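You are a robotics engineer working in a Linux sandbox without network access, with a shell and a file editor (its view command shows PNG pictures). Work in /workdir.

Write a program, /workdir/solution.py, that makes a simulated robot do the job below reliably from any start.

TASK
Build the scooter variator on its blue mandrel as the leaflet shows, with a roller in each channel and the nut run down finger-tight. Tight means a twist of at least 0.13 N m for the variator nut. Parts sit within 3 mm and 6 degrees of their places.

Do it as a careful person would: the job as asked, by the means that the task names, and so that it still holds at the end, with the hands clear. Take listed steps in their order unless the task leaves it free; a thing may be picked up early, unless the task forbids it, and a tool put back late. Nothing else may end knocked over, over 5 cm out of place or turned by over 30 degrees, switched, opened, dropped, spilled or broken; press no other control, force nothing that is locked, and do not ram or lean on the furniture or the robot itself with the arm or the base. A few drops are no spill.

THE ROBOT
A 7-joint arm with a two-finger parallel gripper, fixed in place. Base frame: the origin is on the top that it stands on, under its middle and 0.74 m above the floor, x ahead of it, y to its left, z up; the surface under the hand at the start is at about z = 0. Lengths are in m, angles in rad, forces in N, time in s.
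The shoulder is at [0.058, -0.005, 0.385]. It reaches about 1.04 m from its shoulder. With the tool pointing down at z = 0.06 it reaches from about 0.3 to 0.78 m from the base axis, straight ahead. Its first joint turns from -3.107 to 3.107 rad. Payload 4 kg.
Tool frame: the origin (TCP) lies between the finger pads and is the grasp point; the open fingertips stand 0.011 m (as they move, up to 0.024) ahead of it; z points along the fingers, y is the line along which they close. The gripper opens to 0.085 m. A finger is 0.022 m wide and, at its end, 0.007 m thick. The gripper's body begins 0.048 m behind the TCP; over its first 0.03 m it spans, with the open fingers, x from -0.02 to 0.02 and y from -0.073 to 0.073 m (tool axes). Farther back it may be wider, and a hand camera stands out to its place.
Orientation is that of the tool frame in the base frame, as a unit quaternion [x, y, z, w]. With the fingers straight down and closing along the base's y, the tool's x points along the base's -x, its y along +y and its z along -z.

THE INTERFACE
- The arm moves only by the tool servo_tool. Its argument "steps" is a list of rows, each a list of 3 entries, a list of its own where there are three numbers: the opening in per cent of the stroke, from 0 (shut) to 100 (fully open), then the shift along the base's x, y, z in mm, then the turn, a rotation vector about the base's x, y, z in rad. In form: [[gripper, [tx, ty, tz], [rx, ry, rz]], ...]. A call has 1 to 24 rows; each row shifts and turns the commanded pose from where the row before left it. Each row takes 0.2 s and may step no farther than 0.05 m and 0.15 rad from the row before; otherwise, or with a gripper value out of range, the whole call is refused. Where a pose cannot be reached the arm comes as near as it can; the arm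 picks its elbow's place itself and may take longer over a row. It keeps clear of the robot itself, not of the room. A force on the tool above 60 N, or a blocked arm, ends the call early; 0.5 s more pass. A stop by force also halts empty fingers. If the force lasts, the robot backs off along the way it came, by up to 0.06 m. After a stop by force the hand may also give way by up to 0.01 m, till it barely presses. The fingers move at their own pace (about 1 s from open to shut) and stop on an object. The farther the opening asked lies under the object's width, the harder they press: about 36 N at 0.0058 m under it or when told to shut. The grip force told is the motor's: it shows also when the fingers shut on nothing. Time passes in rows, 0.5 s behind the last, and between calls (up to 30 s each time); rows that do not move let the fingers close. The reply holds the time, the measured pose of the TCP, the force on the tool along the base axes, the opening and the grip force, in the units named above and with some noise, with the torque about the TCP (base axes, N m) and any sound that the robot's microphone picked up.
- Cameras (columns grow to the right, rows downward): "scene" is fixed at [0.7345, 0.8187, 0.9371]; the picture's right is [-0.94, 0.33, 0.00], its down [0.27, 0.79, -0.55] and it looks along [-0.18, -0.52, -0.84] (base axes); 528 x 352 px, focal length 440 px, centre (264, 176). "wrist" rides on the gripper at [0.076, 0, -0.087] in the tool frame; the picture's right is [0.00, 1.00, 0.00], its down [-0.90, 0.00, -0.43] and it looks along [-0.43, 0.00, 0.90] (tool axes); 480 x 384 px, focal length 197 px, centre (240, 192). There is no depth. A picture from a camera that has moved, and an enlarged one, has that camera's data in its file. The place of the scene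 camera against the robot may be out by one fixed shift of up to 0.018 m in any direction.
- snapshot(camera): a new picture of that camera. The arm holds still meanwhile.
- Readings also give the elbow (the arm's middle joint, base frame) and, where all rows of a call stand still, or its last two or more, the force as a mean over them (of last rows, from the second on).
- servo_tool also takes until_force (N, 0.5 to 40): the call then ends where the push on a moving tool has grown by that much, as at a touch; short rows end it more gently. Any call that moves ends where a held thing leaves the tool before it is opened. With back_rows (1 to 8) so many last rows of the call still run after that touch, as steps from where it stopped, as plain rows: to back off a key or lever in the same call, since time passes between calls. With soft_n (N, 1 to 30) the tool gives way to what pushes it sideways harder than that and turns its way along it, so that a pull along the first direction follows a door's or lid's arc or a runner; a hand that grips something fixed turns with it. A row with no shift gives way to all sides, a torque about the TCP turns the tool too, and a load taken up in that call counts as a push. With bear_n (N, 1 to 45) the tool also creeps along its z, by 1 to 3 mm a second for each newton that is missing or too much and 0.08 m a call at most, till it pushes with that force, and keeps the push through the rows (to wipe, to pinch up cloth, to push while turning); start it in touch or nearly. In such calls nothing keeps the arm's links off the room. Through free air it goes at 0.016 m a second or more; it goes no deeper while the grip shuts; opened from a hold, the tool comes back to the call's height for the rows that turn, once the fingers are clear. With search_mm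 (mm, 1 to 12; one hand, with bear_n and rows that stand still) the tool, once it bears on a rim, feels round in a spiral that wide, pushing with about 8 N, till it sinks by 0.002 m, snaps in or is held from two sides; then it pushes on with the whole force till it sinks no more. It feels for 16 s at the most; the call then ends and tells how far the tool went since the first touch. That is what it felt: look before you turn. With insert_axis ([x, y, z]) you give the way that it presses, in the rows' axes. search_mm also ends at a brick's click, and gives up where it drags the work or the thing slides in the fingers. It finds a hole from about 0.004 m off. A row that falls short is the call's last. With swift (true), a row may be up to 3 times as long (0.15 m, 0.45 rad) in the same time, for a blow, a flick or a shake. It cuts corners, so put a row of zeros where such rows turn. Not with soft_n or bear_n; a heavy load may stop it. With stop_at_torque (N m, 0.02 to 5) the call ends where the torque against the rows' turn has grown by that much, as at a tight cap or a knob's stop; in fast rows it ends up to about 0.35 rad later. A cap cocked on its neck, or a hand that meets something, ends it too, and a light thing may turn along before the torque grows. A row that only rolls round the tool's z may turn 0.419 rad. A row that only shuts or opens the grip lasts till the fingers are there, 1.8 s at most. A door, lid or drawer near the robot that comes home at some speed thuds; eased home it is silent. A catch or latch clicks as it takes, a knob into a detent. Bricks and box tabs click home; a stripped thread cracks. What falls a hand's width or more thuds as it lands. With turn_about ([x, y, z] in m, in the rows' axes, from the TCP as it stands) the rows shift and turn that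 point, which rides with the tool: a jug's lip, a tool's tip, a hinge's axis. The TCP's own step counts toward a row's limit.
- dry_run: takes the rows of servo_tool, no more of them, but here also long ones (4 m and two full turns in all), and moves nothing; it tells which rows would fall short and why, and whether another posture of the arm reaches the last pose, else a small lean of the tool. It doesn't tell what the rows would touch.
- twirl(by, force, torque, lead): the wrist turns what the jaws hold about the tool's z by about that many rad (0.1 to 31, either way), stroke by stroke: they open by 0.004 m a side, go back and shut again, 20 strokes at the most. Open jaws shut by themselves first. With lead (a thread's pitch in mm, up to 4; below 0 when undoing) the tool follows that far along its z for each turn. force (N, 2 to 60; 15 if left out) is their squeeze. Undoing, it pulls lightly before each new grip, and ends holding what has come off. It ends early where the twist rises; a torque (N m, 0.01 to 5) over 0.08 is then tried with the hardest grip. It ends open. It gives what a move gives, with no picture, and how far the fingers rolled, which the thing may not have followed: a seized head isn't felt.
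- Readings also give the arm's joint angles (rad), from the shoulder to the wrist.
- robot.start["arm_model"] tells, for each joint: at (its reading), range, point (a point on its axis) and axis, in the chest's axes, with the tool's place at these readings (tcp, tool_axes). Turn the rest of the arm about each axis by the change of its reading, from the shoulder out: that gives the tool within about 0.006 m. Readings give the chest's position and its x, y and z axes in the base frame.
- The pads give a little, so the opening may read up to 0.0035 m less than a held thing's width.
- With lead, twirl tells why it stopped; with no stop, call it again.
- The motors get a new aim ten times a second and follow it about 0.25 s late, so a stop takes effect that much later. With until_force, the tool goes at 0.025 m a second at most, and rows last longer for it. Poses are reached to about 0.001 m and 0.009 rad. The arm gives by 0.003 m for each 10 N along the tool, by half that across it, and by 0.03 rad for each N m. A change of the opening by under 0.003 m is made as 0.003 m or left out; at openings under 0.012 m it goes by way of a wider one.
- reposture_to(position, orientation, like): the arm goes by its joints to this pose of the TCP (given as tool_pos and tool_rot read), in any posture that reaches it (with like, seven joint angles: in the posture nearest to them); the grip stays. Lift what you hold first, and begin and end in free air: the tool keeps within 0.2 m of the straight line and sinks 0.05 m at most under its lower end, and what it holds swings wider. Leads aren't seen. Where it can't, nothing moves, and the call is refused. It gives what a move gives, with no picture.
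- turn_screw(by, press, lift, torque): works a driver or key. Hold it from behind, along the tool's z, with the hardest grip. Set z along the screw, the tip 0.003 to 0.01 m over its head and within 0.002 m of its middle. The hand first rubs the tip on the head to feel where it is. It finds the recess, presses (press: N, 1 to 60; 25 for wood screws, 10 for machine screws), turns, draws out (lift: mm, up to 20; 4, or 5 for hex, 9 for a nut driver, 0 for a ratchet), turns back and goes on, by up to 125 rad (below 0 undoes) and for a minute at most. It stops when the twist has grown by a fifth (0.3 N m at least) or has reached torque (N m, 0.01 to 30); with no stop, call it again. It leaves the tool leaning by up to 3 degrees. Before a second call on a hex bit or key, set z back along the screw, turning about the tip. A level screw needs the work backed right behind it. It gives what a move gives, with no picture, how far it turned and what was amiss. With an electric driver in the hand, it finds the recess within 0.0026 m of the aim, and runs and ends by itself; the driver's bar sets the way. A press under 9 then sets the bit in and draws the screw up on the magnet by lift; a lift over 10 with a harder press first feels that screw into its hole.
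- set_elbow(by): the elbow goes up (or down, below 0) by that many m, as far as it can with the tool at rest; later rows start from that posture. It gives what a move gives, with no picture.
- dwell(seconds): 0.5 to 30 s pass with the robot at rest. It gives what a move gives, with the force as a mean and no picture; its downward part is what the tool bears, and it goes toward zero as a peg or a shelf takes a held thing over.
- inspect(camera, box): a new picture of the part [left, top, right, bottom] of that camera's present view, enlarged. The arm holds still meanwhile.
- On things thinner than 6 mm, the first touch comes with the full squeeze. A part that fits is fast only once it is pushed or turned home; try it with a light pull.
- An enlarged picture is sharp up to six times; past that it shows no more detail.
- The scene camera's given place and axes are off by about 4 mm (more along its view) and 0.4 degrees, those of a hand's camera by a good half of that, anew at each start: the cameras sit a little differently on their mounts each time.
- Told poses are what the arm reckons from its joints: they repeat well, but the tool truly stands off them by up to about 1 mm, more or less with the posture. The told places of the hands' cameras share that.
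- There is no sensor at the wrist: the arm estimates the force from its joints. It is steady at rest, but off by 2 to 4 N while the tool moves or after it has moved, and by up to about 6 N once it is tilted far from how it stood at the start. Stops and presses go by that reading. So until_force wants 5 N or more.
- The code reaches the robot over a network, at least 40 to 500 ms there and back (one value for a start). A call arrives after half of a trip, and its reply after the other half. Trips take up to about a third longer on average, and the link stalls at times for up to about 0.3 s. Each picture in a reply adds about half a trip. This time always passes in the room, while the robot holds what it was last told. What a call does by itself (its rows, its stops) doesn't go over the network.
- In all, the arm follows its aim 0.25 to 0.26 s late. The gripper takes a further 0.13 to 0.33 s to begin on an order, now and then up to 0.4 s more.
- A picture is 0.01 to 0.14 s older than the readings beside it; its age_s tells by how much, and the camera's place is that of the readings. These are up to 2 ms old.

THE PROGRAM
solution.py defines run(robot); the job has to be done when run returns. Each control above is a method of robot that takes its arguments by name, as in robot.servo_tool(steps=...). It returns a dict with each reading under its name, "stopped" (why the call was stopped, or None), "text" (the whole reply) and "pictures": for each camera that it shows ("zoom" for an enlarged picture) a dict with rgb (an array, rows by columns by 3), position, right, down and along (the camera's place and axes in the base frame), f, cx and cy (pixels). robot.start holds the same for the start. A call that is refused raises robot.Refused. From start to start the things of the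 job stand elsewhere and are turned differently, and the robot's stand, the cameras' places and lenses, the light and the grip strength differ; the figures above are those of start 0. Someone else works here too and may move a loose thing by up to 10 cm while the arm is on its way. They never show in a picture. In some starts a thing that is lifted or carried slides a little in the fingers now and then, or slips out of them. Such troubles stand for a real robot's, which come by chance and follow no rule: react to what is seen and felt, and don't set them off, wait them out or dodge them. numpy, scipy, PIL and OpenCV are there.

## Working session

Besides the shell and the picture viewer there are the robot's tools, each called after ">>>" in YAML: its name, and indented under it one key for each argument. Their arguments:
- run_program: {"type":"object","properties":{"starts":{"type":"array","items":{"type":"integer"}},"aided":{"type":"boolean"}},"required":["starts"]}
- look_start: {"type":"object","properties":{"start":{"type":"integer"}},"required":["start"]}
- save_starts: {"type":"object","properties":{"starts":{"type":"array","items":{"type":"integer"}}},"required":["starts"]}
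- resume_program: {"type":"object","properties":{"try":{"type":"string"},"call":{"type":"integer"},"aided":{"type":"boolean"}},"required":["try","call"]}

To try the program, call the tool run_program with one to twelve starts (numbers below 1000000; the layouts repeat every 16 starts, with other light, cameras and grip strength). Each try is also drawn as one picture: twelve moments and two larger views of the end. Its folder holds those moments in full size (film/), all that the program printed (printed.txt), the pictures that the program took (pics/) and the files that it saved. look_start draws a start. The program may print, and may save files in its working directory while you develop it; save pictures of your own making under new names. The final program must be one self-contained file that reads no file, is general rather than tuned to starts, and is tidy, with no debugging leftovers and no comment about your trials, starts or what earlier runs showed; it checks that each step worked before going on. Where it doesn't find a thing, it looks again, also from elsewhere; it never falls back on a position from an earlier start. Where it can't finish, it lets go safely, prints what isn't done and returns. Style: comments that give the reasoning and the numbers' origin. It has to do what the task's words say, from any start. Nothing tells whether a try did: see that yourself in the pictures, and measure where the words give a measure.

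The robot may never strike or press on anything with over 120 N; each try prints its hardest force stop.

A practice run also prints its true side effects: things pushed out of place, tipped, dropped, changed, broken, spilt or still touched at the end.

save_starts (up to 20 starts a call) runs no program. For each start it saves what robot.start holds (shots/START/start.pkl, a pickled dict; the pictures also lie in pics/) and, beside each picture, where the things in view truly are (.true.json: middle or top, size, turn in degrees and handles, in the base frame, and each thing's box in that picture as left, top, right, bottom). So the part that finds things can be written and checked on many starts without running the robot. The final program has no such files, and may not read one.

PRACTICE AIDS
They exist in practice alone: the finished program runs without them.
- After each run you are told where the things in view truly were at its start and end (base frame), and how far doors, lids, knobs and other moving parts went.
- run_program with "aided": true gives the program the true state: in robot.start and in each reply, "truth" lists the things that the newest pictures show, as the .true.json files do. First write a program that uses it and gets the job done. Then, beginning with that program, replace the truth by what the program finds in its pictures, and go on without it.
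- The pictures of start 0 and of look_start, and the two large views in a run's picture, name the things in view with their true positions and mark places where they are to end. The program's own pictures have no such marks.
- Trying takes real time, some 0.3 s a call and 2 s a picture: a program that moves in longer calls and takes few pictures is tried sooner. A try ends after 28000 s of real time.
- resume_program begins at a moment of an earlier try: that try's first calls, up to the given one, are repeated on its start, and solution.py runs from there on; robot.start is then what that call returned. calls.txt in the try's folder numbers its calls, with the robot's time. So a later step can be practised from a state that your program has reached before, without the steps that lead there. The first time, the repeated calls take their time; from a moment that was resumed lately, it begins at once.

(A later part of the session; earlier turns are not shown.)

```bash
cd /workdir && sed -n 280,320p src/70_job.py; cat src/60_grips.py
```

```text
        guesses = [Pose(point - R @ part.middle, R) for R in attitudes]
        twins = [pose.apply(part.corners) for other, pose in self.built if other is part]
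        for first, second in (pictures, pictures[::-1]):
            hue = self.bench.hue_mask(first, part) & ~first.silhouette(twins)
            hue = ndimage.binary_opening(hue, iterations=2)
            within = ndimage.binary_dilation(hue, iterations=6)
            for guess in search(first, part, guesses, reach, keep=12, within=within):
                sight = unit(guess.apply(part.middle) - first.camera.p)
                slid = [guess.shifted(sight * depth * MM) for depth in np.arange(-30, 31, 1.5)]
                for pose in search(second, part, slid, 0.001, keep=1):
                    # Which edges show depends on the pose, so it is fitted twice.
                    pose = refine(pictures, part, pose, ANYHOW, self.fixed()).pose
                    fits.append(refine(pictures, part, pose, ANYHOW, self.fixed()))
        fit = best_fit([fit for fit in fits if self.plausible(pictures, fit)])
        for shown in pictures: dbg('locate', shown, fit or best_fit(fits), self.fixed(), bool(fit), fit and fit.pose.lean / DEG)  # dbg
        return fit

    def plausible(self, pictures, fit):
        """Whether the fit has edges and hue enough, and lies in neither the bench nor the stack."""
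        part, corners = fit.part, fit.pose.apply(fit.part.corners)
        # A few edges that peep out from behind the stack prove nothing.
        edges = fit.share > 0.58 and fit.worth > 0.06 * part.spacing * len(part.points)
        # From above, glare bleaches the polished shim. But the finned face's hub has its shape.
        hue = part is SHIM and not self.on_stack(fit.middle) or any(
            self.bench.hue_share(picture, fit, self.fixed()) > 0.3 for picture in pictures)
        sunk = min(other.distance(pose.local(corners)).min() for other, pose in self.fixed())
        return edges and hue and min(sunk, corners[:, 2].min()) > -0.003

    def look_on_stack(self, part, height, side):
        """Returns the part's fit and the picture if it lies on the stack or the plate, or hangs
        on the shaft, within 30 mm of that height."""
        point = np.array([*self.mandrel.p[:2], height])
        reach = STACK if self.pose_of(FINNED) else 0.08      # to the plate's corners
        self.view(point, 10 * DEG, 0.26, side + np.pi)
        picture = self.eye.close(point, reach + 0.015)
        fit = self.locate(part, picture, point, reach, side)
        # Beside the stack lie other parts too, so a fit there has to be beyond doubt.
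        return (fit, picture) if fit and (self.on_stack(fit.middle) or fit.share > 0.75) else None

    def examine(self, part, sighting, side):
        """Looks closely at a sighting. Returns the part's fit and the picture if that is it."""


# ---------------------------------------------------------------------------------------------
# How the parts lie and how they are held
# ---------------------------------------------------------------------------------------------

ON_SIDE = turn([0, np.pi / 2, 0])
UPSIDE_DOWN = turn([np.pi, 0, 0])
REST_HEIGHT = 0.014

# How high over a part's underside the fingers end, best first (mm): as deep as the part and its
# seat allow, so that it can slide a little and still be held. The large parts are wider than
# the jaws and are held by their hubs; shim and washer stand out over their rails.
FINGER_FLOORS = {DOG: (1, 4), FINNED: (21.2,), SHIM: (-6.5, -3), BOSS: (12,), SLIDING: (22.4,),
                 ROLLER: (1.5, 5), RAMP: (7.5,), GUIDE: (9,), COLLAR: (2, 5), WASHER: (-6.5, -3),
                 NUT: (4,)}
GRIP_WIDTHS = {DOG: 45.4, FINNED: 30.2, SHIM: 30.2, BOSS: 24, SLIDING: 36.2, ROLLER: 20,
               RAMP: 30.2, GUIDE: 18, COLLAR: 26, WASHER: 28.2, NUT: 22}


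def stances(part):
    """The ways in which the part can lie, the usual one first."""
    on_flange = turn([0, 103 * DEG, 0])
    # A guide also rests on the edges of its head and foot together, with the head raised.
    tipped = [turn(np.multiply(axis, DEG)) for axis in ([0, -66, 0], [60, 0, 0], [-60, 0, 0])]
    attitudes = {ROLLER: [ON_SIDE, np.eye(3)], BOSS: [np.eye(3), ON_SIDE],
                 COLLAR: [np.eye(3), ON_SIDE],
                 NUT: [np.eye(3), UPSIDE_DOWN, on_flange, on_flange @ turn(30 * DEG * UP)],
                 GUIDE: [np.eye(3), UPSIDE_DOWN, ON_SIDE, ON_SIDE.T, turn([np.pi / 2, 0, 0]),
                         turn([-np.pi / 2, 0, 0]), *tipped]}
    poses = [part.stance(R) for R in attitudes.get(part, [np.eye(3)])]
    return [upright(REST_HEIGHT * UP), *poses] if part in (SHIM, WASHER) else poses


def lying_ways(part, stance):
    """The stance turned every way that makes a difference."""
    return spun(part, stance, None if abs(stance.R[2, 2]) > 0.7 else part.period or np.pi)


def righted(part, pose):
    """Rings and the dog are the same either way up: the description whose z points upward."""
    if part in (DOG, SHIM, BOSS, COLLAR, WASHER, ROLLER) and pose.R[2, 2] < 0:
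        return pose @ Pose(2 * part.middle, UPSIDE_DOWN)
    return pose


def quarter_turns(part, pose):
    """How many quarter turns the part lacks to lie as it is built in."""
    turns = int(round(righted(part, pose).lean / (np.pi / 2)))
    return 1 - turns if part is ROLLER else turns


def slant_of(part, pose):
    """The turn by which a part that lies face up is out of level, if by over 3 degrees."""
    pose = righted(part, pose)
    return np.cross(UP, pose.R[:, 2]) * (3 * DEG < pose.lean < 45 * DEG)


def closing_lines(part, pose):
    """The level directions along which the jaws can close on the part, each with its width."""
    width = 2 * part.radius if part is NUT and pose.lean > 1 else GRIP_WIDTHS[part] * MM
    if part is GUIDE:
        lines = [(pose.R[:, 1], width), (pose.R[:, 0], 0.014)]
    elif abs(pose.R[2, 2]) > 0.7:
        step = part.period if part in (DOG, NUT) else 15 * DEG
        lines = [(heading(pose.yaw + angle), width) for angle in np.arange(0, np.pi - 0.01, step)]
    else:
        lines = [(np.cross(UP, pose.R[:, 2]), width)]
        lines += [(pose.R[:, 2], part.height)] if part is ROLLER else []
    return [(bearing(line), width) for line, width in lines if abs(line[2]) < 0.5]


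def fingertips_at(point, yaw, tilt, width):
    """The tool pose that has the middle of the fingertips at the point."""
    R = tool_axes(yaw, tilt)
    return Pose(point - tip_z(width) * R[:, 2], R)


def pinch(fit, yaw, tilt, width, floor, reach=np.inf, rise=0.0013):
    """The tool pose whose pads end at height floor and cover the part's middle. Tilted pads touch
    it where their edge has risen by rise; their other corner goes at most reach beyond it."""
    sine, cosine = abs(np.sin(tilt)), np.cos(tilt)
    inset = min(PAD_HALF_WIDTH * cosine, rise * cosine / max(sine, 1e-6))
    ahead = min(2 * PAD_HALF_WIDTH * cosine - inset, reach) - PAD_HALF_WIDTH * cosine
    tips = fit.middle + np.sign(tilt) * ahead * heading(yaw)
    return fingertips_at(np.array([*tips[:2], floor + PAD_HALF_WIDTH * sine]), yaw, tilt, width)


class Grip:
    """A way to take a part: the tool's pose, the part's width there, and the turn about the
    closing line that is to follow before it is set down again (None if it is built in as held).
    A part that is taken askew turns between the jaws, down to its least width. The tips advance
    as they close, so pressing on by 0.7 mm lets them just brush what lies below."""

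    def __init__(self, tool, width, cost, turn_over=None, least=None, press=0.0007):
        self.tool, self.width, self.cost, self.turn_over = tool, width, cost, turn_over
        self.least, self.press = least or width, press
        self.opening, self.way_out = width + 0.012, None


def grips(fit):
    """All grips on the part where it lies, with a cost for being less sure than the best."""
    part, slant = fit.part, slant_of(fit.part, fit.pose)
    pose = righted(part, fit.pose).turned(-slant, fit.middle)
    outline = pose.apply(part.corners)
    bottom, lacking = outline[:, 2].min(), quarter_turns(part, pose)
    tilts, lines = np.arange(-40, 61, 5) * DEG, closing_lines(part, pose)
    quarter = np.pi / 2 if part is ROLLER else min(pose.lean, np.pi / 2)
    for (line, width), side, tilt in itertools.product(lines, (1, -1), tilts):
        yaw = line + side * np.pi / 2
        proper = np.isclose(width, part.height if part is ROLLER else GRIP_WIDTHS[part] * MM)
        if lacking == 0 and proper and part is ROLLER:
            # Its middle lies on the tool's axis, so that any tilt will do for the channel.
            for cost, depth in ((0, 0.004), (0.4, 0.0015), (3, -0.002)):
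                tips = fit.middle + depth * tool_axes(yaw, tilt)[:, 2]
                yield Grip(fingertips_at(tips, yaw, tilt, width), width, cost)
        elif lacking == 0 and proper:
            for cost, floor in enumerate(FINGER_FLOORS[part]):
                tool = pinch(fit, yaw, tilt, width, max(bottom, 0) + floor * MM)
                yield Grip(tool.turned(slant, fit.middle), width, 0.4 * cost)
            if part in (SHIM, WASHER):
                # Off its rails, upright pads mostly ride over so thin a ring; their corners bite.
                tool = pinch(fit, yaw, tilt, width, max(bottom, 0) + 0.0006, rise=0.0003)
                cost = np.interp(abs(tilt) / DEG, [0, 25, 30], [12, 6, 1])
                yield Grip(tool.turned(slant, fit.middle), width, cost, press=0.0022)
        elif lacking and not -29 * DEG < tilt < 44 * DEG:
            # A quarter turn later the camera has to be clear of the bench, too.
            # The side that the fingers point to comes to lie below.
            ahead = np.sign(tilt) * heading(yaw)
            turned = pose.turned(np.cross(UP, ahead) * quarter, fit.middle)
            if quarter_turns(part, turned) < lacking:
                reach = ((outline - fit.middle) @ ahead).max() - 0.002
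                tool = pinch(fit, yaw, tilt, width, bottom + 0.002, reach)
                yield Grip(tool, width, 0.0, -np.sign(tilt) * quarter)
    if part not in (ROLLER, GUIDE, NUT, COLLAR, BOSS, DOG):
        return
    # Out of a tight spot, a small part can be taken in any way and set down where there is room.
    least, height = min(width for _, width in lines), np.ptp(outline[:, 2])
    floors, reaches = [0.001, 0.004, height / 2 - 0.002], (0.011, 0.006)
    if part is GUIDE or abs(pose.R[2, 2]) > 0.7:     # the pads would ride over a round top
        floors.append(height - 0.0045)
    for yaw in lines[0][0] + np.arange(0, 360, 15) * DEG:
        width = np.ptp(outline @ heading(yaw + np.pi / 2))
        askew = min(abs(wrap(yaw + np.pi / 2 - line, np.pi)) for line, _ in lines)
        for tilt, floor, (cost, reach) in itertools.product(tilts, floors, enumerate(reaches)):
            tool = pinch(fit, yaw, tilt, width, bottom + floor, reach)
            yield Grip(tool, width, askew + cost + 100 * floor, 0.0, least)
```

```bash
cd /workdir && cat src/50_bench.py; cat src/30_parts.py
```

```text
# ---------------------------------------------------------------------------------------------
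# The bench: what lies where, and where there is room for the hand
# ---------------------------------------------------------------------------------------------

# How a part looks from above: the radius of the largest circle in its patch of colour (mm), its
# chroma less the bench's, its log lightness less the bench's, and the patch's height (mm).
LOOKS = {DOG: (21.6, -0.20, 0.26, -0.21, 8), FINNED: (58.1, -0.21, 0.24, 0.40, 10),
         SHIM: (14.7, 0.12, -0.28, 0.27, 15), BOSS: (13.2, -0.19, 0.20, 0.25, 25),
         SLIDING: (60.2, -0.20, 0.24, 0.07, 23), ROLLER: (10.5, -0.05, -0.55, 0.34, 11),
         RAMP: (41.0, -0.05, -0.32, 0.31, 5), GUIDE: (7.5, 0.50, 0.16, 0.13, 11),
         COLLAR: (12.6, -0.55, 0.54, 0.08, 10), WASHER: (14.6, -0.21, 0.20, 0.55, 15),
         NUT: (11.7, -0.04, -0.31, 0.07, 8)}
HUES = {SHIM: "yellow", ROLLER: "yellow", RAMP: "yellow", NUT: "yellow", GUIDE: "red",
        COLLAR: "blue"}                  # all others are grey
BENCH_CHROMA = np.array([0.22, -0.21])   # the brown top in neutral light; measured anew in a run
WALL = 0.34                              # the leaflets' stands are about 0.3 m high


def misfit(part, features):
    """How unlike the part a patch is, in squared spreads."""
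    expected = np.array(LOOKS[part][:4])
    return float((((features - expected) / [1.2 + 0.05 * expected[0], 0.09, 0.1, 0.2]) ** 2).sum())


def drum(centre, radius, height):
    """Points round an upright cylinder that stands on the bench."""
    return np.array([[*(centre + radius * heading(k * np.pi / 8))[:2], z]
                     for k in range(16) for z in (0, height)])


class Sighting:
    """A patch of colour on the bench that may be a part, averaged over the pictures of it."""

    def __init__(self, p, features, weight):
        self.p, self.features, self.weight = p, features, weight
        self.alone = 1.0        # the share of bare bench round it
        self.setbacks = 0

    @property
    def kind(self):
        return min(LOOKS, key=lambda part: misfit(part, self.features))

    @property
    def height(self):
        return self.kind.height + (0.014 if self.kind in (SHIM, WASHER) else 0.005)

    def merge(self, other):
        self.weight += other.weight
        self.alone = max(self.alone, other.alone)
        share = other.weight / self.weight
        self.p = self.p + share * (other.p - self.p)
        self.features = self.features + share * (other.features - self.features)


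class Bench:
    """Sightings of loose things, and a height map of everything else."""

    ORIGIN, CELL, CELLS = np.array([-0.7, -0.8]), 0.004, 480
    LEVELS = np.r_[0, 0.0065, 0.017, np.arange(0.03, 0.155, 0.015), 0.2, 0.25, 0.3, WALL]

    def __init__(self):
        self.chroma = BENCH_CHROMA
        self.sightings = []
        self.heights = self.gaps = None

    def learn_colour(self, pictures, radii):
        """Closes in on the commonest chroma near the one known so far."""
        chroma = np.vstack([picture.chroma[::4, ::4].reshape(-1, 2) for picture in pictures])
        for radius in radii:
            near = chroma[np.linalg.norm(chroma - self.chroma, axis=1) < radius]
            self.chroma = np.median(near, 0) if len(near) else self.chroma

    def bare(self, picture, coolest, also=False):
        """The pixels that show the bench, with its shadows and wooden racks. coolest bounds the
        shift toward grey: sheen and shadows reach 0.14, the wall in shade begins at 0.08."""
        red, blue = np.moveaxis(cv2.GaussianBlur(picture.chroma, (0, 0), 0.8) - self.chroma, 2, 0)
        brown = (np.hypot(red, blue) < 0.17) & (blue - red < coolest * 1.41)
        labels = ndimage.label(brown | also)[0]
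        # Small brown patches are drawings on the leaflets.
        return (labels > 0) & (np.bincount(labels.ravel())[labels] > 3000)

    def wood(self, picture):
        """The pixels that show a rack: nearly of the bench's hue, but by a fifth or more paler or
        yellower than what lies round them. The median spans three widths of a rack."""
        colour, green = picture.chroma - self.chroma, picture.smooth[..., 1].astype(np.uint8)
        paler = np.log((green + 4.0) / (cv2.medianBlur(green, 91) + 4.0))
        wood = (paler - colour[..., 1] > 0.17) & (np.linalg.norm(colour, axis=2) < 0.25)
        return ndimage.binary_closing(wood, iterations=3)

    @staticmethod
    def hues(colour):
        """Masks of the parts' colours, from the chroma less the bench's."""
        red, blue = colour[..., 0], colour[..., 1]
        cool = (blue - red) / 1.41
        return {"blue": (cool > 0.5) & (blue > 0.25), "red": (red > 0.25) & (blue > -0.1),
                "yellow": (blue < -0.19) & (red > -0.3),
                "grey": (cool > 0.13) & (cool < 0.5) & (blue > 0.45 * cool)}

    def hue_mask(self, picture, part):
        return self.hues(picture.chroma - self.chroma)[HUES.get(part, "grey")]

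    def hue_share(self, picture, fit, others):
        """How much of the fitted part's outline is filled with the part's hue."""
        edges = visible_edges(picture, fit.part, fit.pose, others)[0]
        if len(edges) < 10:
            return 0.0
        return self.hue_mask(picture, fit.part)[picture.silhouette([fit.pose.apply(edges)])].mean()

    def sight(self, picture, known=()):
        """Brings the sightings up to date. known are bodies that aren't loose parts."""
        cell, cells, z = 0.0015, 600, 0.012
        origin = picture.camera.p[:2] - cell * cells / 2
        hand = [picture.tool.apply(box_corners(*box)) for box in hand_boxes(picture.width)[:8]]
        layers = np.dstack([picture.chroma - self.chroma, np.log(picture.smooth.mean(2) + 4),
                            ~picture.silhouette([*hand, *known]), picture.smooth.max(2) > 245,
                            self.bare(picture, 0.12)])
        grid = picture.on_grid(layers, origin, cell, cells, z)
        framed, shown, glare = grid[..., 2] > 1.4, grid[..., 3] > 0.99, grid[..., 4] > 0.5
        bare, hues = grid[..., 5] > 0.5, self.hues(grid)
        rows, columns = np.indices(bare.shape)

        def surroundings(centre, radius):
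            u, v = np.round(centre).astype(int)
            reach = int(1.4 * radius + 12)
            window = np.s_[max(v - reach, 0):max(v + reach, 0), max(u - reach, 0):max(u + reach, 0)]
            return window, np.hypot(columns[window] - u, rows[window] - v)

        for old in self.sightings[:]:
            radius = old.features[0] * MM / cell
            at = picture.on_plane(picture.project(old.p), z)[:2]
            window, distance = surroundings((at - origin) / cell, radius)
            inside = distance < radius
            if inside.sum() > 2.5 * radius ** 2:
                # Glare can bleach metal to the bench's hue, but leaves it the lighter.
                light = grid[window][..., 2]
                empty = (bare & shown)[window] & (light < np.median(light) + 0.25)
                if empty[inside].mean() > 0.85:
                    self.sightings.remove(old)
        taken = []
        for mask in hues.values():
            for centre, radius in inscribed_circles(mask & shown, cell):
                window, distance = surroundings(centre, radius)
                inside = (distance < radius - 0.5) & mask[window]
                # The ramp plate's rim lies 13 mm outside the circle between its notches.
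                large = radius * cell > 0.03
                rim = radius + (9 if large and mask is hues["yellow"] else 1)
                ring = (np.abs(distance - rim - 5) < 2) & shown[window]
                bench, other = ring & bare[window], ring & (mask | hues["grey"])[window]
                # A part has bare bench round it, unlike a leaflet's corner or its drawings.
                if (inside.sum() < 5 or not framed[window][distance < radius + 2].all()
                        or bench.sum() < max(0.35 * ring.sum(), 20, (2 - large) * other.sum())
                        or any(np.linalg.norm(centre - c) < r + 0.5 * radius for c, r in taken)):
                    continue
                features = np.r_[radius * cell / MM, np.median(grid[window][inside][:, :3], 0)]
                features[3] -= np.median(grid[window][bench][:, 2])
                new = Sighting(np.r_[origin + centre * cell, z], features, 0.0)
                if misfit(new.kind, features) < 16:
                    taken.append((centre, radius))
                    new.p = picture.on_plane(picture.project(new.p), LOOKS[new.kind][4] * MM)
                    way = picture.camera.p - new.p
                    # Near and steep views without glare count most.
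                    new.weight = (way[2] / (way @ way)) ** 4 * (1.1 - glare[window][inside].mean())
                    new.alone = bench.sum() / ring.sum()
                    self.add(new)

    def add(self, new):
        for old in self.sightings:
            if (flat_distance(old.p, new.p) < 0.008 + 0.4 * new.features[0] * MM
                    and np.linalg.norm(old.features[1:3] - new.features[1:3]) < 0.3):
                return old.merge(new)
        self.sightings.append(new)

    def expect(self, part, point, weight):
        """Notes a part that is thought to lie there, though no picture has shown it yet."""
        self.add(Sighting(point, np.array(LOOKS[part][:4]), weight))

    def forget(self, point, radius):
        self.sightings = [old for old in self.sightings if flat_distance(old.p, point) > radius]

    def near(self, point, radius):
        """The sightings within radius of the point, nearest first."""
        return sorted((s for s in self.sightings if flat_distance(s.p, point) < radius),
                      key=lambda s: flat_distance(s.p, point))

    def candidates(self, part, near):
        """The sightings that may be this part, likeliest first. near is where it is expected."""
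        def doubt(sighting):
            own = misfit(part, sighting.features)
            return (2 * own - misfit(sighting.kind, sighting.features) + 10 * (1 - sighting.alone)
                    + 2 * sighting.setbacks + (flat_distance(sighting.p, near) / 0.2) ** 2)

        return sorted((s for s in self.sightings if misfit(part, s.features) < 16), key=doubt)

    def chart(self, pictures, known):
        """Wherever a picture shows bare bench, the line of sight is free. So each cell is as high
        as the lowest level that such a line crosses, and a cell that none crosses is a wall."""
        grid = self.ORIGIN, self.CELL, self.CELLS
        heights = np.full((self.CELLS, self.CELLS, 2), WALL)
        votes = np.zeros((3, self.CELLS, self.CELLS))
        loose = [drum(s.p, s.kind.radius + 0.005, s.height) for s in self.sightings
                 if s.alone > 0.85]
        for picture in pictures:
            accounted = picture.silhouette([*known, *loose])
            free = [ndimage.binary_erosion(self.bare(picture, coolest, accounted), border_value=1)
                    for coolest in (0.07, 0.14)]
            for level in self.LEVELS[self.LEVELS < 0.16]:
                crossed = picture.on_grid(np.dstack(free), *grid, level) > 0.9
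                heights[crossed] = np.minimum(heights[crossed], level)
            # Racks pass for bare bench, and what lies on them can be seen past. So a cell is also
            # raised where most of the pictures that cover it show such a thing.
            masks = np.ones_like(accounted), self.wood(picture) & ~accounted, ~free[1]
            for vote, mask, level in zip(votes, masks, (0.01, 0.005, 0.014)):
                vote += picture.on_grid(mask, *grid, level)
        # Shadows are as cool as the wall in shade, but they only make low bumps on the map.
        strict, lenient = np.moveaxis(heights, 2, 0)
        labels = ndimage.label(strict > 0.01)[0]
        heights = np.where(np.isin(labels, labels[strict > 0.07]), strict, lenient)
        for vote, height in zip(votes[1:], self.LEVELS[1:]):
            heights = np.maximum(heights, height * (vote > 0.6 * votes[0] + 0.1))
        self.set_heights(heights)

    def set_heights(self, heights):
        # Most walls are leaflets, which lean back by 20 degrees, or just the bench's edge.
        leaning = np.maximum(self.spacing(heights > 0.02) / np.tan(20 * DEG), 0.017)
        self.heights = heights
        self.gaps = [np.array([self.spacing(chart <= level) for level in self.LEVELS])
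                     for chart in (heights, np.minimum(heights, leaning))]

    def distances(self, point):
        """For each cell, its distance from the point."""
        rows, columns = np.indices(self.heights.shape) * self.CELL
        x, y = point[:2] - self.ORIGIN
        return np.hypot(columns - x, rows - y)

    def claim(self, fit):
        """Takes a part off the map, where it stands if it was overlooked in the first sweep."""
        outside = self.distances(fit.middle) - fit.part.radius
        whole = fit.share > 0.8 or fit.part.radius < 0.03     # a disc may lie half under a leaflet
        if whole and (self.heights[outside < 0] > 0.01).mean() > 0.5:
            self.set_heights(self.heights * (outside > 0.008))

    def note_rack(self, point):
        """Puts a piece of a rack on the map, where it is missing if it passed for bare bench."""
        rack = self.LEVELS[1] * (self.distances(point) < 0.022)      # racks are 40 mm wide at most
        self.set_heights(np.maximum(self.heights, rack))

    def spacing(self, mask):
        """For each cell, the distance to the nearest one outside the mask."""
        steps = cv2.distanceTransform(mask.astype(np.uint8), cv2.DIST_L2, 5)
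        return np.clip((steps - 0.5) * self.CELL, 0, 1)

    def gap(self, points, leaning=False):
        """The least level distance from the points to anything on the map."""
        column, row = np.clip(np.round((points[:, :2] - self.ORIGIN) / self.CELL).astype(int),
                              0, self.CELLS - 1).T
        level = np.maximum(np.searchsorted(self.LEVELS, points[:, 2]) - 1, 0)
        return float(self.gaps[leaning][level, row, column].min())


def inscribed_circles(mask, cell):
    """Centres and radii (in cells) of the locally largest circles in the mask, largest first.
    They tell touching things apart. Bores, up to 800 mm^2, are filled in first."""
    holes = ndimage.label(~mask)[0]
    filled = mask | (np.bincount(holes.ravel())[holes] * cell ** 2 < 8e-4)
    depth = cv2.distanceTransform(filled.astype(np.uint8), cv2.DIST_L2, 5)
    smooth = cv2.GaussianBlur(depth, (0, 0), 1.5)
    peaks = (smooth >= cv2.dilate(smooth, np.ones((5, 5)))) & (depth * cell > 0.005)
    peaks &= depth * cell < 0.07
    return [(np.array([u, v]), float(depth[v, u]))
            for v, u in sorted(np.argwhere(peaks), key=lambda at: -smooth[tuple(at)])]

# ---------------------------------------------------------------------------------------------
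# Drawings of the parts (mm)
# ---------------------------------------------------------------------------------------------

def circle(radius, z, centre=(0, 0)):
    angles = np.linspace(0, 2 * np.pi, 97)
    return np.column_stack([centre[0] + radius * np.cos(angles),
                            centre[1] + radius * np.sin(angles), np.full(97, z)])


def loop(corners, z):
    return np.array([(x, y, z) for x, y in [*corners, corners[0]]], float)


def around(lines, count):
    """The lines, repeated so many times round the z axis."""
    return [np.asarray(line, float) @ turn(UP * 2 * np.pi * k / count).T
            for k in range(count) for line in lines]


def box_corners(low, high):
    return np.array(list(itertools.product(*zip(low, high))))


def uprights(corners, low, high):
    return [[(x, y, low), (x, y, high)] for x, y in corners]


class Part:
    """A part's edges, to fit to pictures, and its solids, to tell what hides them.

    rings: (inner radius, outer radius below, outer radius above, z below, z above)
    boxes: (low corner, high corner, yaw)
    walls: (radius, z below, z above) of cylinders, whose outline depends on the view
    period: the turn after which the part looks the same; 0 if it is round
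    """

    def __init__(self, name, radius, height, edges, rings=(), boxes=(), walls=(), period=0.0):
        self.name, self.period = name, period
        self.radius, self.height = radius * MM, height * MM
        self.middle = UP * self.height / 2
        self.rings, self.walls = np.array(rings, float) * MM, np.array(walls, float) * MM
        self.boxes = [(np.array(lo) * MM, np.array(hi) * MM, turn(UP * yaw))
                      for lo, hi, yaw in boxes]
        self.spacing = 0.5 + radius / 40
        samples = [self.sample(np.asarray(line, float)) for line in edges]
        self.points, self.tangents = (np.vstack(column) for column in zip(*samples))
        self.corners = np.vstack(
            [circle(r, z) for _, below, above, low, high in self.rings
             for r, z in ((below, low), (above, high))]
            + [box_corners(low, high) @ R.T for low, high, R in self.boxes])
        self.extent = np.linalg.norm(self.corners - self.middle, axis=1).max()

    def sample(self, line):
        steps = np.diff(line, axis=0)
        along = np.r_[0, np.cumsum(np.linalg.norm(steps, axis=1))]
        count = max(int(along[-1] / self.spacing), 1)
        at = (np.arange(count) + 0.5) * along[-1] / count
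        points = np.column_stack([np.interp(at, along, line[:, k]) for k in range(3)])
        return points * MM, unit(steps[np.searchsorted(along, at) - 1])

    def outline(self, eye):
        """All edge points and tangents, with the walls' outlines as seen from eye."""
        pieces = [(self.points, self.tangents)]
        for radius, low, high in self.walls:
            distance = np.hypot(eye[0], eye[1])
            if distance > 1.5 * radius:
                for side in (-1, 1):
                    foot = radius * heading(bearing(eye) + side * np.arccos(radius / distance))
                    pieces.append(self.sample(np.array([foot + low * UP, foot + high * UP]) / MM))
        return (np.vstack(column) for column in zip(*pieces))

    def distance(self, points):
        """About how far the points lie outside the part; below 0 inside it."""
        nearest = np.full(points.shape[:-1], np.inf)
        radius, z = np.hypot(points[..., 0], points[..., 1]), points[..., 2]
        for inner, below, above, low, high in self.rings:
            gap = np.maximum(radius - np.interp(z, [low, high], [below, above]),
                             np.maximum(low - z, z - high))
            nearest = np.minimum(nearest, np.maximum(gap, inner - radius) if inner else gap)
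        for low, high, R in self.boxes:
            local = points @ R
            nearest = np.minimum(nearest, np.maximum(low - local, local - high).max(-1))
        return nearest

    def stance(self, R):
        """The part lying on the bench in that attitude, its middle over the origin."""
        middle = R @ self.middle
        return Pose([-middle[0], -middle[1], -(self.corners @ R[2]).min()], R)


def cylinder(radius, top, bottom=-0.1):
    """A plain stand-in for something that the hand has to keep clear of (sizes in m)."""
    r, h = radius / MM, top / MM
    return Part("obstacle", r, h, [[(0, 0, 0), (0, 0, h)]], [(0, r, r, bottom / MM, h)])


def ring_part(name, bore, radius, height, chamfer=0.0):
    edges = [circle(r, z) for r in (bore, radius - chamfer) for z in (0, height)]
    if chamfer:
        edges += [circle(radius, chamfer), circle(radius, height - chamfer)]
    rings = [(bore, radius, radius, chamfer, height - chamfer),
             (bore, radius - chamfer, radius - chamfer, 0, height)]
    return Part(name, radius, height, edges, rings, walls=[(radius, chamfer, height - chamfer)])


def make_mandrel():
    plate = [(-61.3, -44.3), (61.3, -44.3), (61.3, 44.3), (-61.3, 44.3)]
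    screws = [circle(4.3, 11.3, (x, y)) for x in (-52.3, 52.3) for y in (-35.1, 35.1)]
    edges = [loop(plate, 9), circle(18.1, 24), circle(17.8, 8.8), circle(5.2, 147), *screws]
    rings = [(0, 17.8, 18.1, 8, 24), (0, 7.9, 7.9, 23, 122.5), (0, 7.9, 6, 122.5, 126),
             (0, 6, 6, 126, 144), (0, 5.2, 5.2, 143, 147)]
    return Part("mandrel", 30, 147, edges, rings, [((-61.3, -44.3, 0), (61.3, 44.3, 8.8), 0)],
                [(7.9, 30, 122)], np.pi)


def make_dog():
    def tooth(z):
        return [r * heading(angle * DEG) + z * UP for r, angle in
                ((20.4, -15), (20.4, -10.7), (22.7, -6.7), (22.7, 6.7), (20.4, 10.7), (20.4, 15))]

    edges = [circle(8.4, 10), circle(8.4, 0), *around([tooth(10), tooth(0)], 12)]
    teeth = [((20, -2.7, 0), (22.5, 2.7, 10), k * 30 * DEG) for k in range(12)]
    return Part("starter dog", 22.7, 10, edges, [(8.4, 20.4, 20.4, 0, 10)], teeth, period=30 * DEG)


def make_finned_face():
    edges = [circle(58.2, 10), circle(15.1, 31), circle(8.2, 31), circle(15.1, 21)]
    rings = [(8.2, 58.2, 58.2, 0, 10), (8.2, 58.2, 15.1, 10, 21), (8.2, 15.1, 15.1, 20, 31)]
    return Part("finned drive face", 58.2, 31, edges, rings)


def make_sliding_face():
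    """The three posts stand at yaw 0, 120 and 240 degrees, the six channels at 30, 90 and on."""
    post = [(47.1, -2.55), (57.7, -2.55), (57.7, 2.55), (47.1, 2.55)]
    crown = [(48.35, -1.28), (57.7, -1.28), (57.7, 1.28), (48.35, 1.28)]
    ribs = [[(y, 19, 22), (y, 54, 22)] for y in (-10.32, -8.94, 8.94, 10.32)]
    edges = [circle(58.2, 26), circle(55.05, 26), *(circle(r, 32) for r in (12.2, 14, 18.1)),
             *around(ribs, 6), *around([*uprights(post, 26.5, 39), loop(crown, 42.1)], 3)]
    rings = [(12.2, 18.1, 18.1, 0, 32), (55.05, 58.2, 58.2, 10, 26), (12.2, 18, 58, 0, 10)]
    boxes = [((47.1, -2.55, 10), (57.7, 2.55, 40.5), k * 120 * DEG) for k in range(3)]
    boxes += [((17, y - 0.69, 10), (55, y + 0.69, 22), (30 + 60 * k) * DEG)
              for k in range(6) for y in (-9.63, 9.63)]
    return Part("sliding face", 58.2, 42, edges, rings, boxes, period=120 * DEG)


def make_ramp_plate():
    """The three notches lie at yaw 0, 120 and 240 degrees."""
    rim = [54.2 * heading(angle * DEG) + 2.83 * UP for angle in np.linspace(6.8, 113.2, 40)]
    notch = [(x, y, 2.83) for x, y in ((53.8, -6.42), (41.8, -6.42), (41.8, 6.42), (53.8, 6.42))]
    edges = [circle(15.1, 17), circle(8.2, 17), circle(15.1, 7.1), *around([rim, notch], 3)]
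    rings = [(8.2, 41.8, 41.8, 0, 2.8), (8.2, 38.15, 20, 2.8, 7), (8.2, 15.1, 15.1, 6, 17)]
    rim_solid = [((40, -14, 0), (52, 14, 2.8), (angle + k * 120) * DEG)
                 for k in range(3) for angle in (26, 48, 72, 94)]
    return Part("ramp plate", 54.2, 17, edges, rings, rim_solid, period=120 * DEG)


def make_guide():
    """The slot for the post opens toward +x. The head overhangs the foot on three sides."""
    slot = [(6.95, -2.95), (-0.45, -2.95), (-0.45, 2.95), (6.95, 2.95)]
    head = [(6.95, 9), (-7, 9), (-7, -9), (6.95, -9)]
    foot = [(6.95, 6.05), (-5, 6.05), (-5, -6.05), (6.95, -6.05)]
    sole = [(6.95, 5), (-3.9, 5), (-3.9, -5), (6.95, -5)]
    edges = [loop(head + slot, 16), loop(sole + slot, 0), loop([foot[0], *head, foot[3]], 7)[:-1],
             *uprights(head, 7, 16), *uprights(foot, 2.7, 7), *uprights(slot, 0, 16)]
    boxes = [box for back, side, low, high in ((-7, 9, 7, 16), (-4.5, 5.6, 0, 8)) for box in (
        ((back, -side, low), (-0.45, side, high), 0), ((back, 2.95, low), (6.95, side, high), 0),
        ((back, -side, low), (6.95, -2.95, high), 0))]
    return Part("slide guide", 11.4, 16, edges, boxes=boxes, period=2 * np.pi)


def make_roller():
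    edges = [circle(r, z) for r, end in ((10, 0.8), (9.2, 0), (6.5, 0), (3.9, 0))
             for z in (end, 15 - end)]
    return Part("roller", 10, 15, edges, [(3.9, 10, 10, 0.8, 14.2), (3.9, 9.2, 9.2, 0, 15)],
                walls=[(10, 0.8, 14.2)])


def make_nut():
    """19 mm across its flats, which face yaw 0, 60 and on."""
    corners = [10.9 * heading((30 + 60 * k) * DEG)[:2] for k in range(6)]
    edges = [loop(corners, 13), loop(corners, 2.45), circle(6.38, 13), circle(6.38, 0),
             circle(13.05, 1.2), *uprights(corners, 3, 13)]
    rings = [(6.38, 13.05, 13.05, 0, 1.2), (6.38, 13.05, 9.4, 1.2, 2.4), (6.38, 9.4, 9.4, 0, 13)]
    flats = [((6.38, -5.45, 0), (9.44, 5.45, 13), k * 60 * DEG) for k in range(6)]
    return Part("nut", 13.1, 13, edges, rings, flats, period=60 * DEG)


def make_rest():
    """The two rails that shim and washer lie on, for 30 mm to either side along x."""
    edges = [[(-30, y, 14), (30, y, 14)] for y in (-9.5, -6, 6, 9.5)]
    edges += [[(-30, y, 4), (30, y, 4)] for y in (-20, 20)]
    boxes = [((-80, -9.5, 0), (80, 9.5, 13.9), 0), ((-80, -20, 0), (80, 20, 3.9), 0)]
    return Part("rest", 20, 14, edges, boxes=boxes, period=np.pi)


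MANDREL, REST = make_mandrel(), make_rest()
PLATE_TOP = 0.0088
DOG, FINNED, SLIDING, RAMP = make_dog(), make_finned_face(), make_sliding_face(), make_ramp_plate()
GUIDE, ROLLER, NUT = make_guide(), make_roller(), make_nut()
SHIM = ring_part("copper shim", 8.25, 15.1, 2)
BOSS = ring_part("drive boss", 8.2, 12, 35, chamfer=0.9)
COLLAR = ring_part("spacer collar", 8.25, 13, 12, chamfer=0.5)
WASHER = ring_part("washer", 6.3, 14.1, 2.5)
```

```bash
cd /workdir && cat dev/sub.py dev/case.py; cat dev/hooks.py | head -120; cat dev/plan2.py | head -60; cp -r src /tmp/src_before_ctx10; cp -r src src_bak_ctx10
```

```text
def sub(p,*pairs):
    p='/workdir/src/'+p; s=open(p).read()
    for a,b in pairs:
        assert a in s,(p,a); s=s.replace(a,b)
    open(p,'w').write(s)
def between(p,a,b,new):
    p='/workdir/src/'+p; s=open(p).read(); i=s.index(a); j=s.index(b,i) if b else len(s)
    open(p,'w').write(s[:i]+new+s[j:])
"python case.py RUN 'log pattern' [parts] -> adds a resume case at the moment of that '== part n t T' line"
import sys,re,json,os
run,pat=sys.argv[1:3]; d='/workdir/runs/'+run
L=open(d+'/log.txt').read().split('\n'); i=next(k for k,l in enumerate(L) if re.search(pat,l))
T=float(L[i].split()[-1]); idx=int([l for l in L[:i+1] if l.startswith('STATE')][-1].split()[1])
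calls=[(int(l.split()[0]),float(l.split()[1])) for l in open(d+'/calls.txt') if l[0].isdigit()]
n,t=[c for c in calls if c[1]<=T+0.51][-1]
slip=[l for l in L[:i] if l.startswith('SETBACK it slipped') or l.startswith('STATE')][-1]
case=dict(run=run,start=int(run.split('start')[1]),call=n,time=t,state='%s/state_%02d.bin'%(d,idx),parts=int(sys.argv[3]) if len(sys.argv)>3 else 0)
if slip.startswith('SET'): case['left_at']=[float(x)/1000 for x in slip.split('[')[1][:-1].split()]
C=json.load(open('/workdir/cases.json')) if os.path.exists('/workdir/cases.json') else []
json.dump([c for c in C if abs(c['time']-t)>0.05]+[case],open('/workdir/cases.json','w')); print(run,'call',n,'t',t)


# ---- development hooks ----
import time as _time
_N = [0]
def _fmt(x):
    if isinstance(x, np.ndarray): return '[' + ' '.join('%.1f' % v if abs(v) >= 1 or v == 0 else '%.2f' % v for v in x.ravel()) + ']'
    if isinstance(x, (float, np.floating)): return '%.3g' % x if abs(x) < 100 else '%.0f' % x
    return str(x)
def log(*a):
    with open('log.txt', 'a') as f: f.write(' '.join(_fmt(x) for x in a) + '\n')
def dbg(tag, pic, fit, others, *extra):
    import pickle
    _N[0] += 1
    name = 'd%03d_%s_%s' % (_N[0], tag, fit.part.name.split()[0] if fit else 'none')
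    im = pic.rgb.astype(np.uint8).copy()
    if fit:
        P, T = visible_edges(pic, fit.part, fit.pose, others)
        if len(P):
            px, n = edge_normals(pic, fit.pose, P, T); o, su = match_edges(pic, px, n, 3)
            for u, a, b in zip(px, o, su):
                cv2.circle(im, (int(round(u[0])), int(round(u[1]))), 1, (0, 255, 0) if b > 0.5 and abs(a) < 1.6 else (255, 0, 255), -1)
    cv2.imwrite(name + '.jpg', im[..., ::-1])
    pickle.dump(dict(jpg=cv2.imencode('.png', pic.rgb.astype(np.uint8))[1], told=(pic.told.p, pic.told.R), camera=(pic.camera.p, pic.camera.R), tool=(pic.tool.p, pic.tool.R), f=pic.f, centre=pic.centre, width=pic.width,
                     fit=fit and (fit.part.name, fit.pose.p, fit.pose.R), others=[(p.name, w.p, w.R) for p, w in others]), open(name + '.pkl', 'wb'))
    log(' ', name, *((fit.share, 'at', fit.middle / MM) if fit else ()), *extra)
def dbg_map(job):
    B = job.bench
    im = cv2.applyColorMap((np.sqrt(B.heights / WALL) * 255).astype(np.uint8), cv2.COLORMAP_JET)
    im = cv2.resize(im, None, fx=2, fy=2, interpolation=cv2.INTER_NEAREST)
    for x in B.sightings: cv2.circle(im, tuple(np.round((x.p[:2] - B.ORIGIN) / B.CELL * 2).astype(int).tolist()), int(x.kind.radius / B.CELL * 2), (255, 255, 255), 1)
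    cv2.imwrite('map.png', im[::-1][60:760, 250:880])
    log('sightings', [(s.kind.name.split()[0], int(s.p[0] / MM), int(s.p[1] / MM)) for s in B.sightings])
import pickle as _pk, zlib as _zl, io as _io
_CALLS = [0]
_call0 = Arm.call
def _call(self, control, **a):
    _CALLS[0] += 1
    return _call0(self, control, **a)
Arm.call = _call
_PARTS = {p.name: p for p in LOOKS}
def _plain(p): return (p.p, p.R)
_build0 = Job.build_in
def _build(self, part):
    B = self.bench
    st = dict(calls=_CALLS[0], n=_N[0], opening=self.arm.opening, mandrel=_plain(self.mandrel), built=[(p.name, _plain(w)) for p, w in self.built],
              mount=_plain(self.eye.mount), told=_plain(self.eye.told), raw={k: self.eye.raw[k] for k in ('f', 'cx', 'cy')}, chroma=B.chroma,
              gaps=[g.astype(np.float16) for g in B.gaps], sightings=[s.__dict__ for s in B.sightings])
    open('state_%02d.bin' % len(self.built), 'wb').write(_zl.compress(_pk.dumps(st)))
    log('STATE', len(self.built), 'call', _CALLS[0], 'told %.2f %.2f %.2f' % tuple(self.eye.told.p / MM))
    return _build0(self, part)
Job.build_in = _build
def _resume(start):
    """Goes on from the case in /workdir/cases.json whose time matches."""
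    import json
    cases = json.load(open('/workdir/cases.json'))
    case = min(cases, key=lambda c: abs(c['time'] - start['time']))
    st = _pk.loads(_zl.decompress(open(case['state'], 'rb').read()))
    first = _pk.load(open('/workdir/shots/%d/start.pkl' % (case['start'] % 16), 'rb'))
    for key in ('arm_model', 'chest position'): start.setdefault(key, first[key])
    log('RESUME', case)
    def eye_init(self, arm):
        self.arm, self.raw, self.told, self.mount = arm, dict(st['raw'], rgb=np.zeros((384, 480, 3))), Pose(*st['told']), Pose(*st['mount'])
        self.places = [[self.told.p, Rotation.from_matrix(self.told.R).as_rotvec()]] * 3
    Eye.__init__ = eye_init
    def bearings(self):
        _CALLS[0] = case['call']; _N[0] = 500
        self.arm.opening, self.mandrel = min(100.0, 100 * self.arm.width / STROKE), Pose(*st['mandrel'])
        self.built = [(_PARTS[n], Pose(*w)) for n, w in st['built']]
        B = self.bench; B.chroma = st['chroma']; B.gaps = [g.astype(np.float32) for g in st['gaps']]
        B.heights = Bench.LEVELS[np.minimum((B.gaps[0] <= 0).sum(0), len(Bench.LEVELS) - 1)]
        for d in st['sightings']:
            s = Sighting(0, 0, 0); s.__dict__.update(d); B.sightings.append(s)
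        self.resumed = case
    Job.get_bearings = bearings
    Job.make_room = lambda self: None
    del ORDER[:len(st['built'])]
    if case.get('parts'):
        del ORDER[case['parts']:]
        Job.run_nut_down = lambda self: None
    if case.get('left_at'):
        fetch0 = Job.fetch
        def fetch(self, part):
            if 'left_at' in case:
                self.left_at = np.array(case.pop('left_at')) * [1, 1, 0]
                if flat_distance(self.left_at, self.mandrel.p) > 0.07:
                    self.bench.add(Sighting(self.left_at, np.array(LOOKS[part][:4]), 1e-3))
            return fetch0(self, part)
        Job.fetch = fetch
_run0 = run
def run(robot):
    if robot.start['time'] > 1: _resume(robot.start)
    return _run0(robot)
from plan import *
for a in sys.argv[1:]:
    run,d,*i=a.split('/'); p=loaddbg(run+'/'+d)
    for idx in ([int(i[0])] if i else [None,0]):
        J=restore(run,idx); t=time.time()
        g=J.choose_grip(p.fit,lambda g:0.0)
        print(a,idx,p.fit.part.name,p.fit.middle,'dist',round(flat_distance(p.fit.middle,J.mandrel.p)/MM),'->',g and (g.turn_over,np.round(np.array(tool_angles(g.tool.R))/DEG),g.opening),round(time.time()-t,1))
```

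```bash
cd /workdir && grep -n '^==\|SETBACK\|DROP\|ROOM' runs/045_start184/log.txt | cut -c1-150 | tail -40; echo; grep -n '^==\|SETBACK\|DROP\|ROOM' runs/045_start180/log.txt | cut -c1-150 | tail -40
```

```text
91:== starter dog 1 t 219
129:== finned drive face 0 t 311
163:== copper shim 0 t 374
196:== drive boss 0 t 424
214:SETBACK it slipped out at [127.2 518.3 113.5]
228:== drive boss 1 t 489
271:== sliding face 0 t 581
303:== roller 0 t 642
337:== roller 0 t 723
372:== roller 0 t 784
408:== roller 0 t 849
444:== roller 0 t 909
464:SETBACK it slipped out at [275.6 417.1 150.5]
482:== roller 1 t 986
492:SETBACK it isn't where it was at [91.0 461.1 75.8]
494:== roller 2 t 1044
531:SETBACK there is no room for the fingers at [290.2 370.5 191.9]
532:== roller 3 t 1206
543:SETBACK it isn't where it was at [78.6 464.3 79.7]
545:== roller 4 t 1263
593:== roller 0 t 1387
619:SETBACK the fingers didn't close on it at [329.0 431.0 38.9]
621:== roller 1 t 1478
647:SETBACK the fingers didn't close on it at [329.1 431.1 39.1]
649:== roller 2 t 1567
682:SETBACK there is no room for the fingers at [290.4 370.3 191.6]
683:== roller 3 t 1678
718:SETBACK there is no room for the fingers at [290.4 370.1 191.6]
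719:== roller 4 t 1806
753:SETBACK there is no room for the fingers at [290.7 370.7 191.8]
754:== roller 5 t 1924
792:SETBACK there is no room for the fingers at [290.5 370.6 191.6]
793:== roller 6 t 2046
833:SETBACK there is no room for the fingers at [290.9 370.3 192.1]
834:== roller 7 t 2171
872:SETBACK there is no room for the fingers at [290.4 370.7 191.9]
873:== roller 8 t 2288
911:SETBACK there is no room for the fingers at [290.1 370.9 191.9]
912:== roller 9 t 2428
949:SETBACK there is no room for the fingers at [290.4 370.5 191.8]

54:ROOM roller 73.2 None
80:ROOM roller 88.9 0
106:ROOM roller 90.9 None
108:== starter dog 0 t 212
141:== finned drive face 0 t 260
151:SETBACK it isn't where it was at [161.1 767.7 91.8]
153:== finned drive face 1 t 284
220:== copper shim 0 t 449
255:== drive boss 0 t 501
287:== sliding face 0 t 550
320:== roller 0 t 606
342:SETBACK it slipped out at [225.6 565.8 151.1]
359:== roller 1 t 712
403:== roller 0 t 798
437:== roller 0 t 855
480:SETBACK it slipped out at [118.0 499.8 88.8]
482:== roller 1 t 940
546:== roller 0 t 1039
582:== roller 0 t 1092
618:== roller 0 t 1149
```

```bash
cd /workdir && cat dev/plan.py | head -50; sed -n 593,682p runs/045_start184/log.txt | grep -v '  go t' | cut -c1-170; echo; sed -n 44,108p runs/045_start180/log.txt | grep -v '  go t' | cut -c1-170
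```

```text
"replays the grip planner offline"
from off import *
import zlib,collections
def log(*a): print(*a)
def dbg(*a): pass
import builtins; builtins.log=log; builtins.dbg=dbg
class Fake:
    class Refused(Exception): pass
    def __init__(s,n): s.start=pickle.load(open(f'/workdir/shots/{n%16}/start.pkl','rb'))
    def dry_run(s,**k): return {}
def restore(run,index=None):
    files=sorted(glob.glob(f'/workdir/runs/{run}/state_*.bin')); f=files[-1] if index is None else f'/workdir/runs/{run}/state_{index:02d}.bin'
    st=pickle.loads(zlib.decompress(open(f,'rb').read()))
    J=Job(Fake(int(run.split('start')[1])))
    J.mandrel=Pose(*st['mandrel']); J.built=[(PARTS[n],Pose(*w)) for n,w in st['built']]
    B=J.bench; B.chroma=st['chroma']; B.gaps=[g.astype(np.float32) for g in st['gaps']]
    B.heights=Bench.LEVELS[np.minimum((B.gaps[0]<=0).sum(0),len(Bench.LEVELS)-1)]
    for d in st['sightings']:
        s=Sighting(0,0,0); s.__dict__.update(d); B.sightings.append(s)
    return J
def why(J,fit,verbose=False):
    things=J.obstacles(spare=fit); C=collections.Counter(); ok=[]
    for g in grips(fit):
        pts=g.tool.apply(hand_points(g.width+0.006)); yaw,tilt=tool_angles(g.tool.R)
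        r=None
        if pts[:,2].min()<0: r='floor'
        elif J.arm.posture(g.tool) is None: r='posture'
        else:
            for part,pose in things:
                if part.distance(pose.local(pts)).min()<0.0005: r='%s(%.0f,%.0f)'%(part.name,pose.p[0]/MM,pose.p[1]/MM); break
            if not r and J.bench.gap(pts,leaning=True)<=0.002: r='map'
            if not r and not J.arm.overhead(g.tool,TRAVEL_HEIGHTS[0]): r='overhead'
        C[(round(wrap(yaw-J.arm.polar(g.tool.p)[1])/DEG),r or 'OK')]+=1
        if not r: ok.append((round(wrap(yaw-J.arm.polar(g.tool.p)[1])/DEG),round(tilt/DEG)))
    for k,v in sorted(C.items()): print('   ',k,v)
    print('   ok',ok)
if __name__=='__main__':
    for a in sys.argv[1:]:
        run,d,*i=a.split('/'); J=restore(run,int(i[0]) if i else None); p=loaddbg(run+'/'+d); print(a,p.fit.part.name,p.fit.middle,J.arm.polar(p.fit.middle)); why(J,p.fit)
== roller 0 t 1387
  d110_find_roller 0.42 at [293.1 413.0 10.0] 0.042 []
  d111_locate_roller 0.458 at [282.4 414.1 12.2] False None
  d112_locate_roller 0.458 at [282.4 414.1 12.2] False None
  d113_find_roller 0.603 at [315.0 422.3 7.7] 0.201 []
  d114_locate_roller 0.793 at [314.2 421.8 8.8] True 8.8
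  d115_locate_roller 0.793 at [314.2 421.8 8.8] True 8.8
  grip cost 12.6 yaw/tilt 152 35 open 0.032 turn 0 r 0.508
  d116_hover_roller 0.806 at [314.7 422.4 10.2] [0.47 0.53 1.4]
  lower  miss [-0.20 -0.35 -0.92] [-1.6, -0.8, -0.1]
  closed 0 for 20 12.2
SETBACK the fingers didn't close on it at [329.0 431.0 38.9]
== roller 1 t 1478
  d117_find_roller 0.45 at [258.4 404.9 10.0] 0.0686 []
  d118_locate_roller 0.365 at [272.0 393.6 3.1] False None
  d119_locate_roller 0.365 at [272.0 393.6 3.1] False None
  d120_find_roller 0.668 at [314.9 422.6 7.5] 0.258 []
  d121_locate_roller 0.848 at [313.8 421.3 8.8] True 9.05
  d122_locate_roller 0.848 at [313.8 421.3 8.8] True 9.05
  grip cost 12.4 yaw/tilt -26.9 -35 open 0.032 turn 0 r 0.507
  d123_hover_roller 0.873 at [314.5 422.1 10.0] [0.74 0.80 1.2]
  lower  miss [-0.10 -0.12 0.17] [-2.2, -0.6, -0.2]
  closed 0 for 20 11.6
SETBACK the fingers didn't close on it at [329.1 431.1 39.1]
== roller 2 t 1567
  d124_find_roller 0.538 at [292.1 410.6 10.0] 0.148 []
  d125_locate_roller 0.468 at [250.8 401.5 -0.24] False None
  d126_locate_roller 0.468 at [250.8 401.5 -0.24] False None
  d127_find_roller 0.58 at [313.8 422.3 7.6] 0.18 []
  d128_locate_roller 0.766 at [313.2 421.4 8.2] True 9.23
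  d129_locate_roller 0.766 at [313.2 421.4 8.2] True 9.23
  d130_find_roller 0.454 at [258.2 405.0 10.0] 0.0719 []
  d131_locate_roller 0.35 at [272.3 393.8 2.9] False None
  d132_locate_roller 0.35 at [272.3 393.8 2.9] False None
  d133_find_nut 0.157 at [273.2 432.0 6.6] -0.116 [('copper shim', 0.08), ('roller', 0.45)]
  d134_locate_nut 0.313 at [255.4 408.3 -18.1] False None
  d135_locate_nut 0.313 at [255.4 408.3 -18.1] False None
SETBACK there is no room for the fingers at [290.4 370.3 191.6]

  d008_calib_mandrel 0.929 at [292.1 602.0 72.3] 
  d009_calib_mandrel 0.896 at [292.1 598.7 73.7] 
mount [1.8 -2.1 -2.2] [1.5 0.57 1.9] mandrel [295.0 599.8 -0.38] 90 8
sightings [('slide', 199, -300), ('slide', 364, 311), ('slide', 233, 289), ('slide', 429, 289), ('roller', 282, 287), ('nut', 405, -286), ('nut', 189, 310), ('drive', 450
  d010_find_roller 0.735 at [351.4 646.5 10.2] 0.324 []
ROOM roller 73.2 None
  grip cost 4.01 yaw/tilt 24.1 0 open 0.027 turn None r 0.709
  d011_hover_roller 0.954 at [351.3 647.1 11.1] [-0.14 0.66 0.83]
  lower  miss [-0.29 -0.05 0.14] [-0.8, 0.6, 2.2]
  closed 14.8 for 15 21
  aside [0.13 0.53 0.04] 0
  lower  miss [1.0 1.1 3.2] [-2.2, -2.2, 5.8]
  d012_find_roller 0.898 at [381.8 580.6 10.1] 0.478 []
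  grip cost 5.18 yaw/tilt -87.6 -10 open 0.036 turn 0 r 0.664
ROOM roller 88.9 0
  grip cost 0.035 yaw/tilt -28 5 open 0.027 turn None r 0.662
  d013_hover_roller 0.958 at [382.0 580.5 10.9] [0.22 -0.12 0.80]
  lower  miss [-0.12 0.21 -0.17] [0.7, 0.5, -0.4]
  closed 14.8 for 15 20.3
  aside [0.11 0.62 0.03] 5
  lower  miss [-0.11 0.84 3.0] [-0.2, -0.7, 7.0]
  d014_find_roller 0.904 at [205.2 586.3 10.0] 0.475 []
  grip cost 1.23 yaw/tilt -16.3 25 open 0.027 turn None r 0.596
ROOM roller 90.9 None
STATE 0 call 149 told 75.49 0.17 -86.89
== starter dog 0 t 212
```

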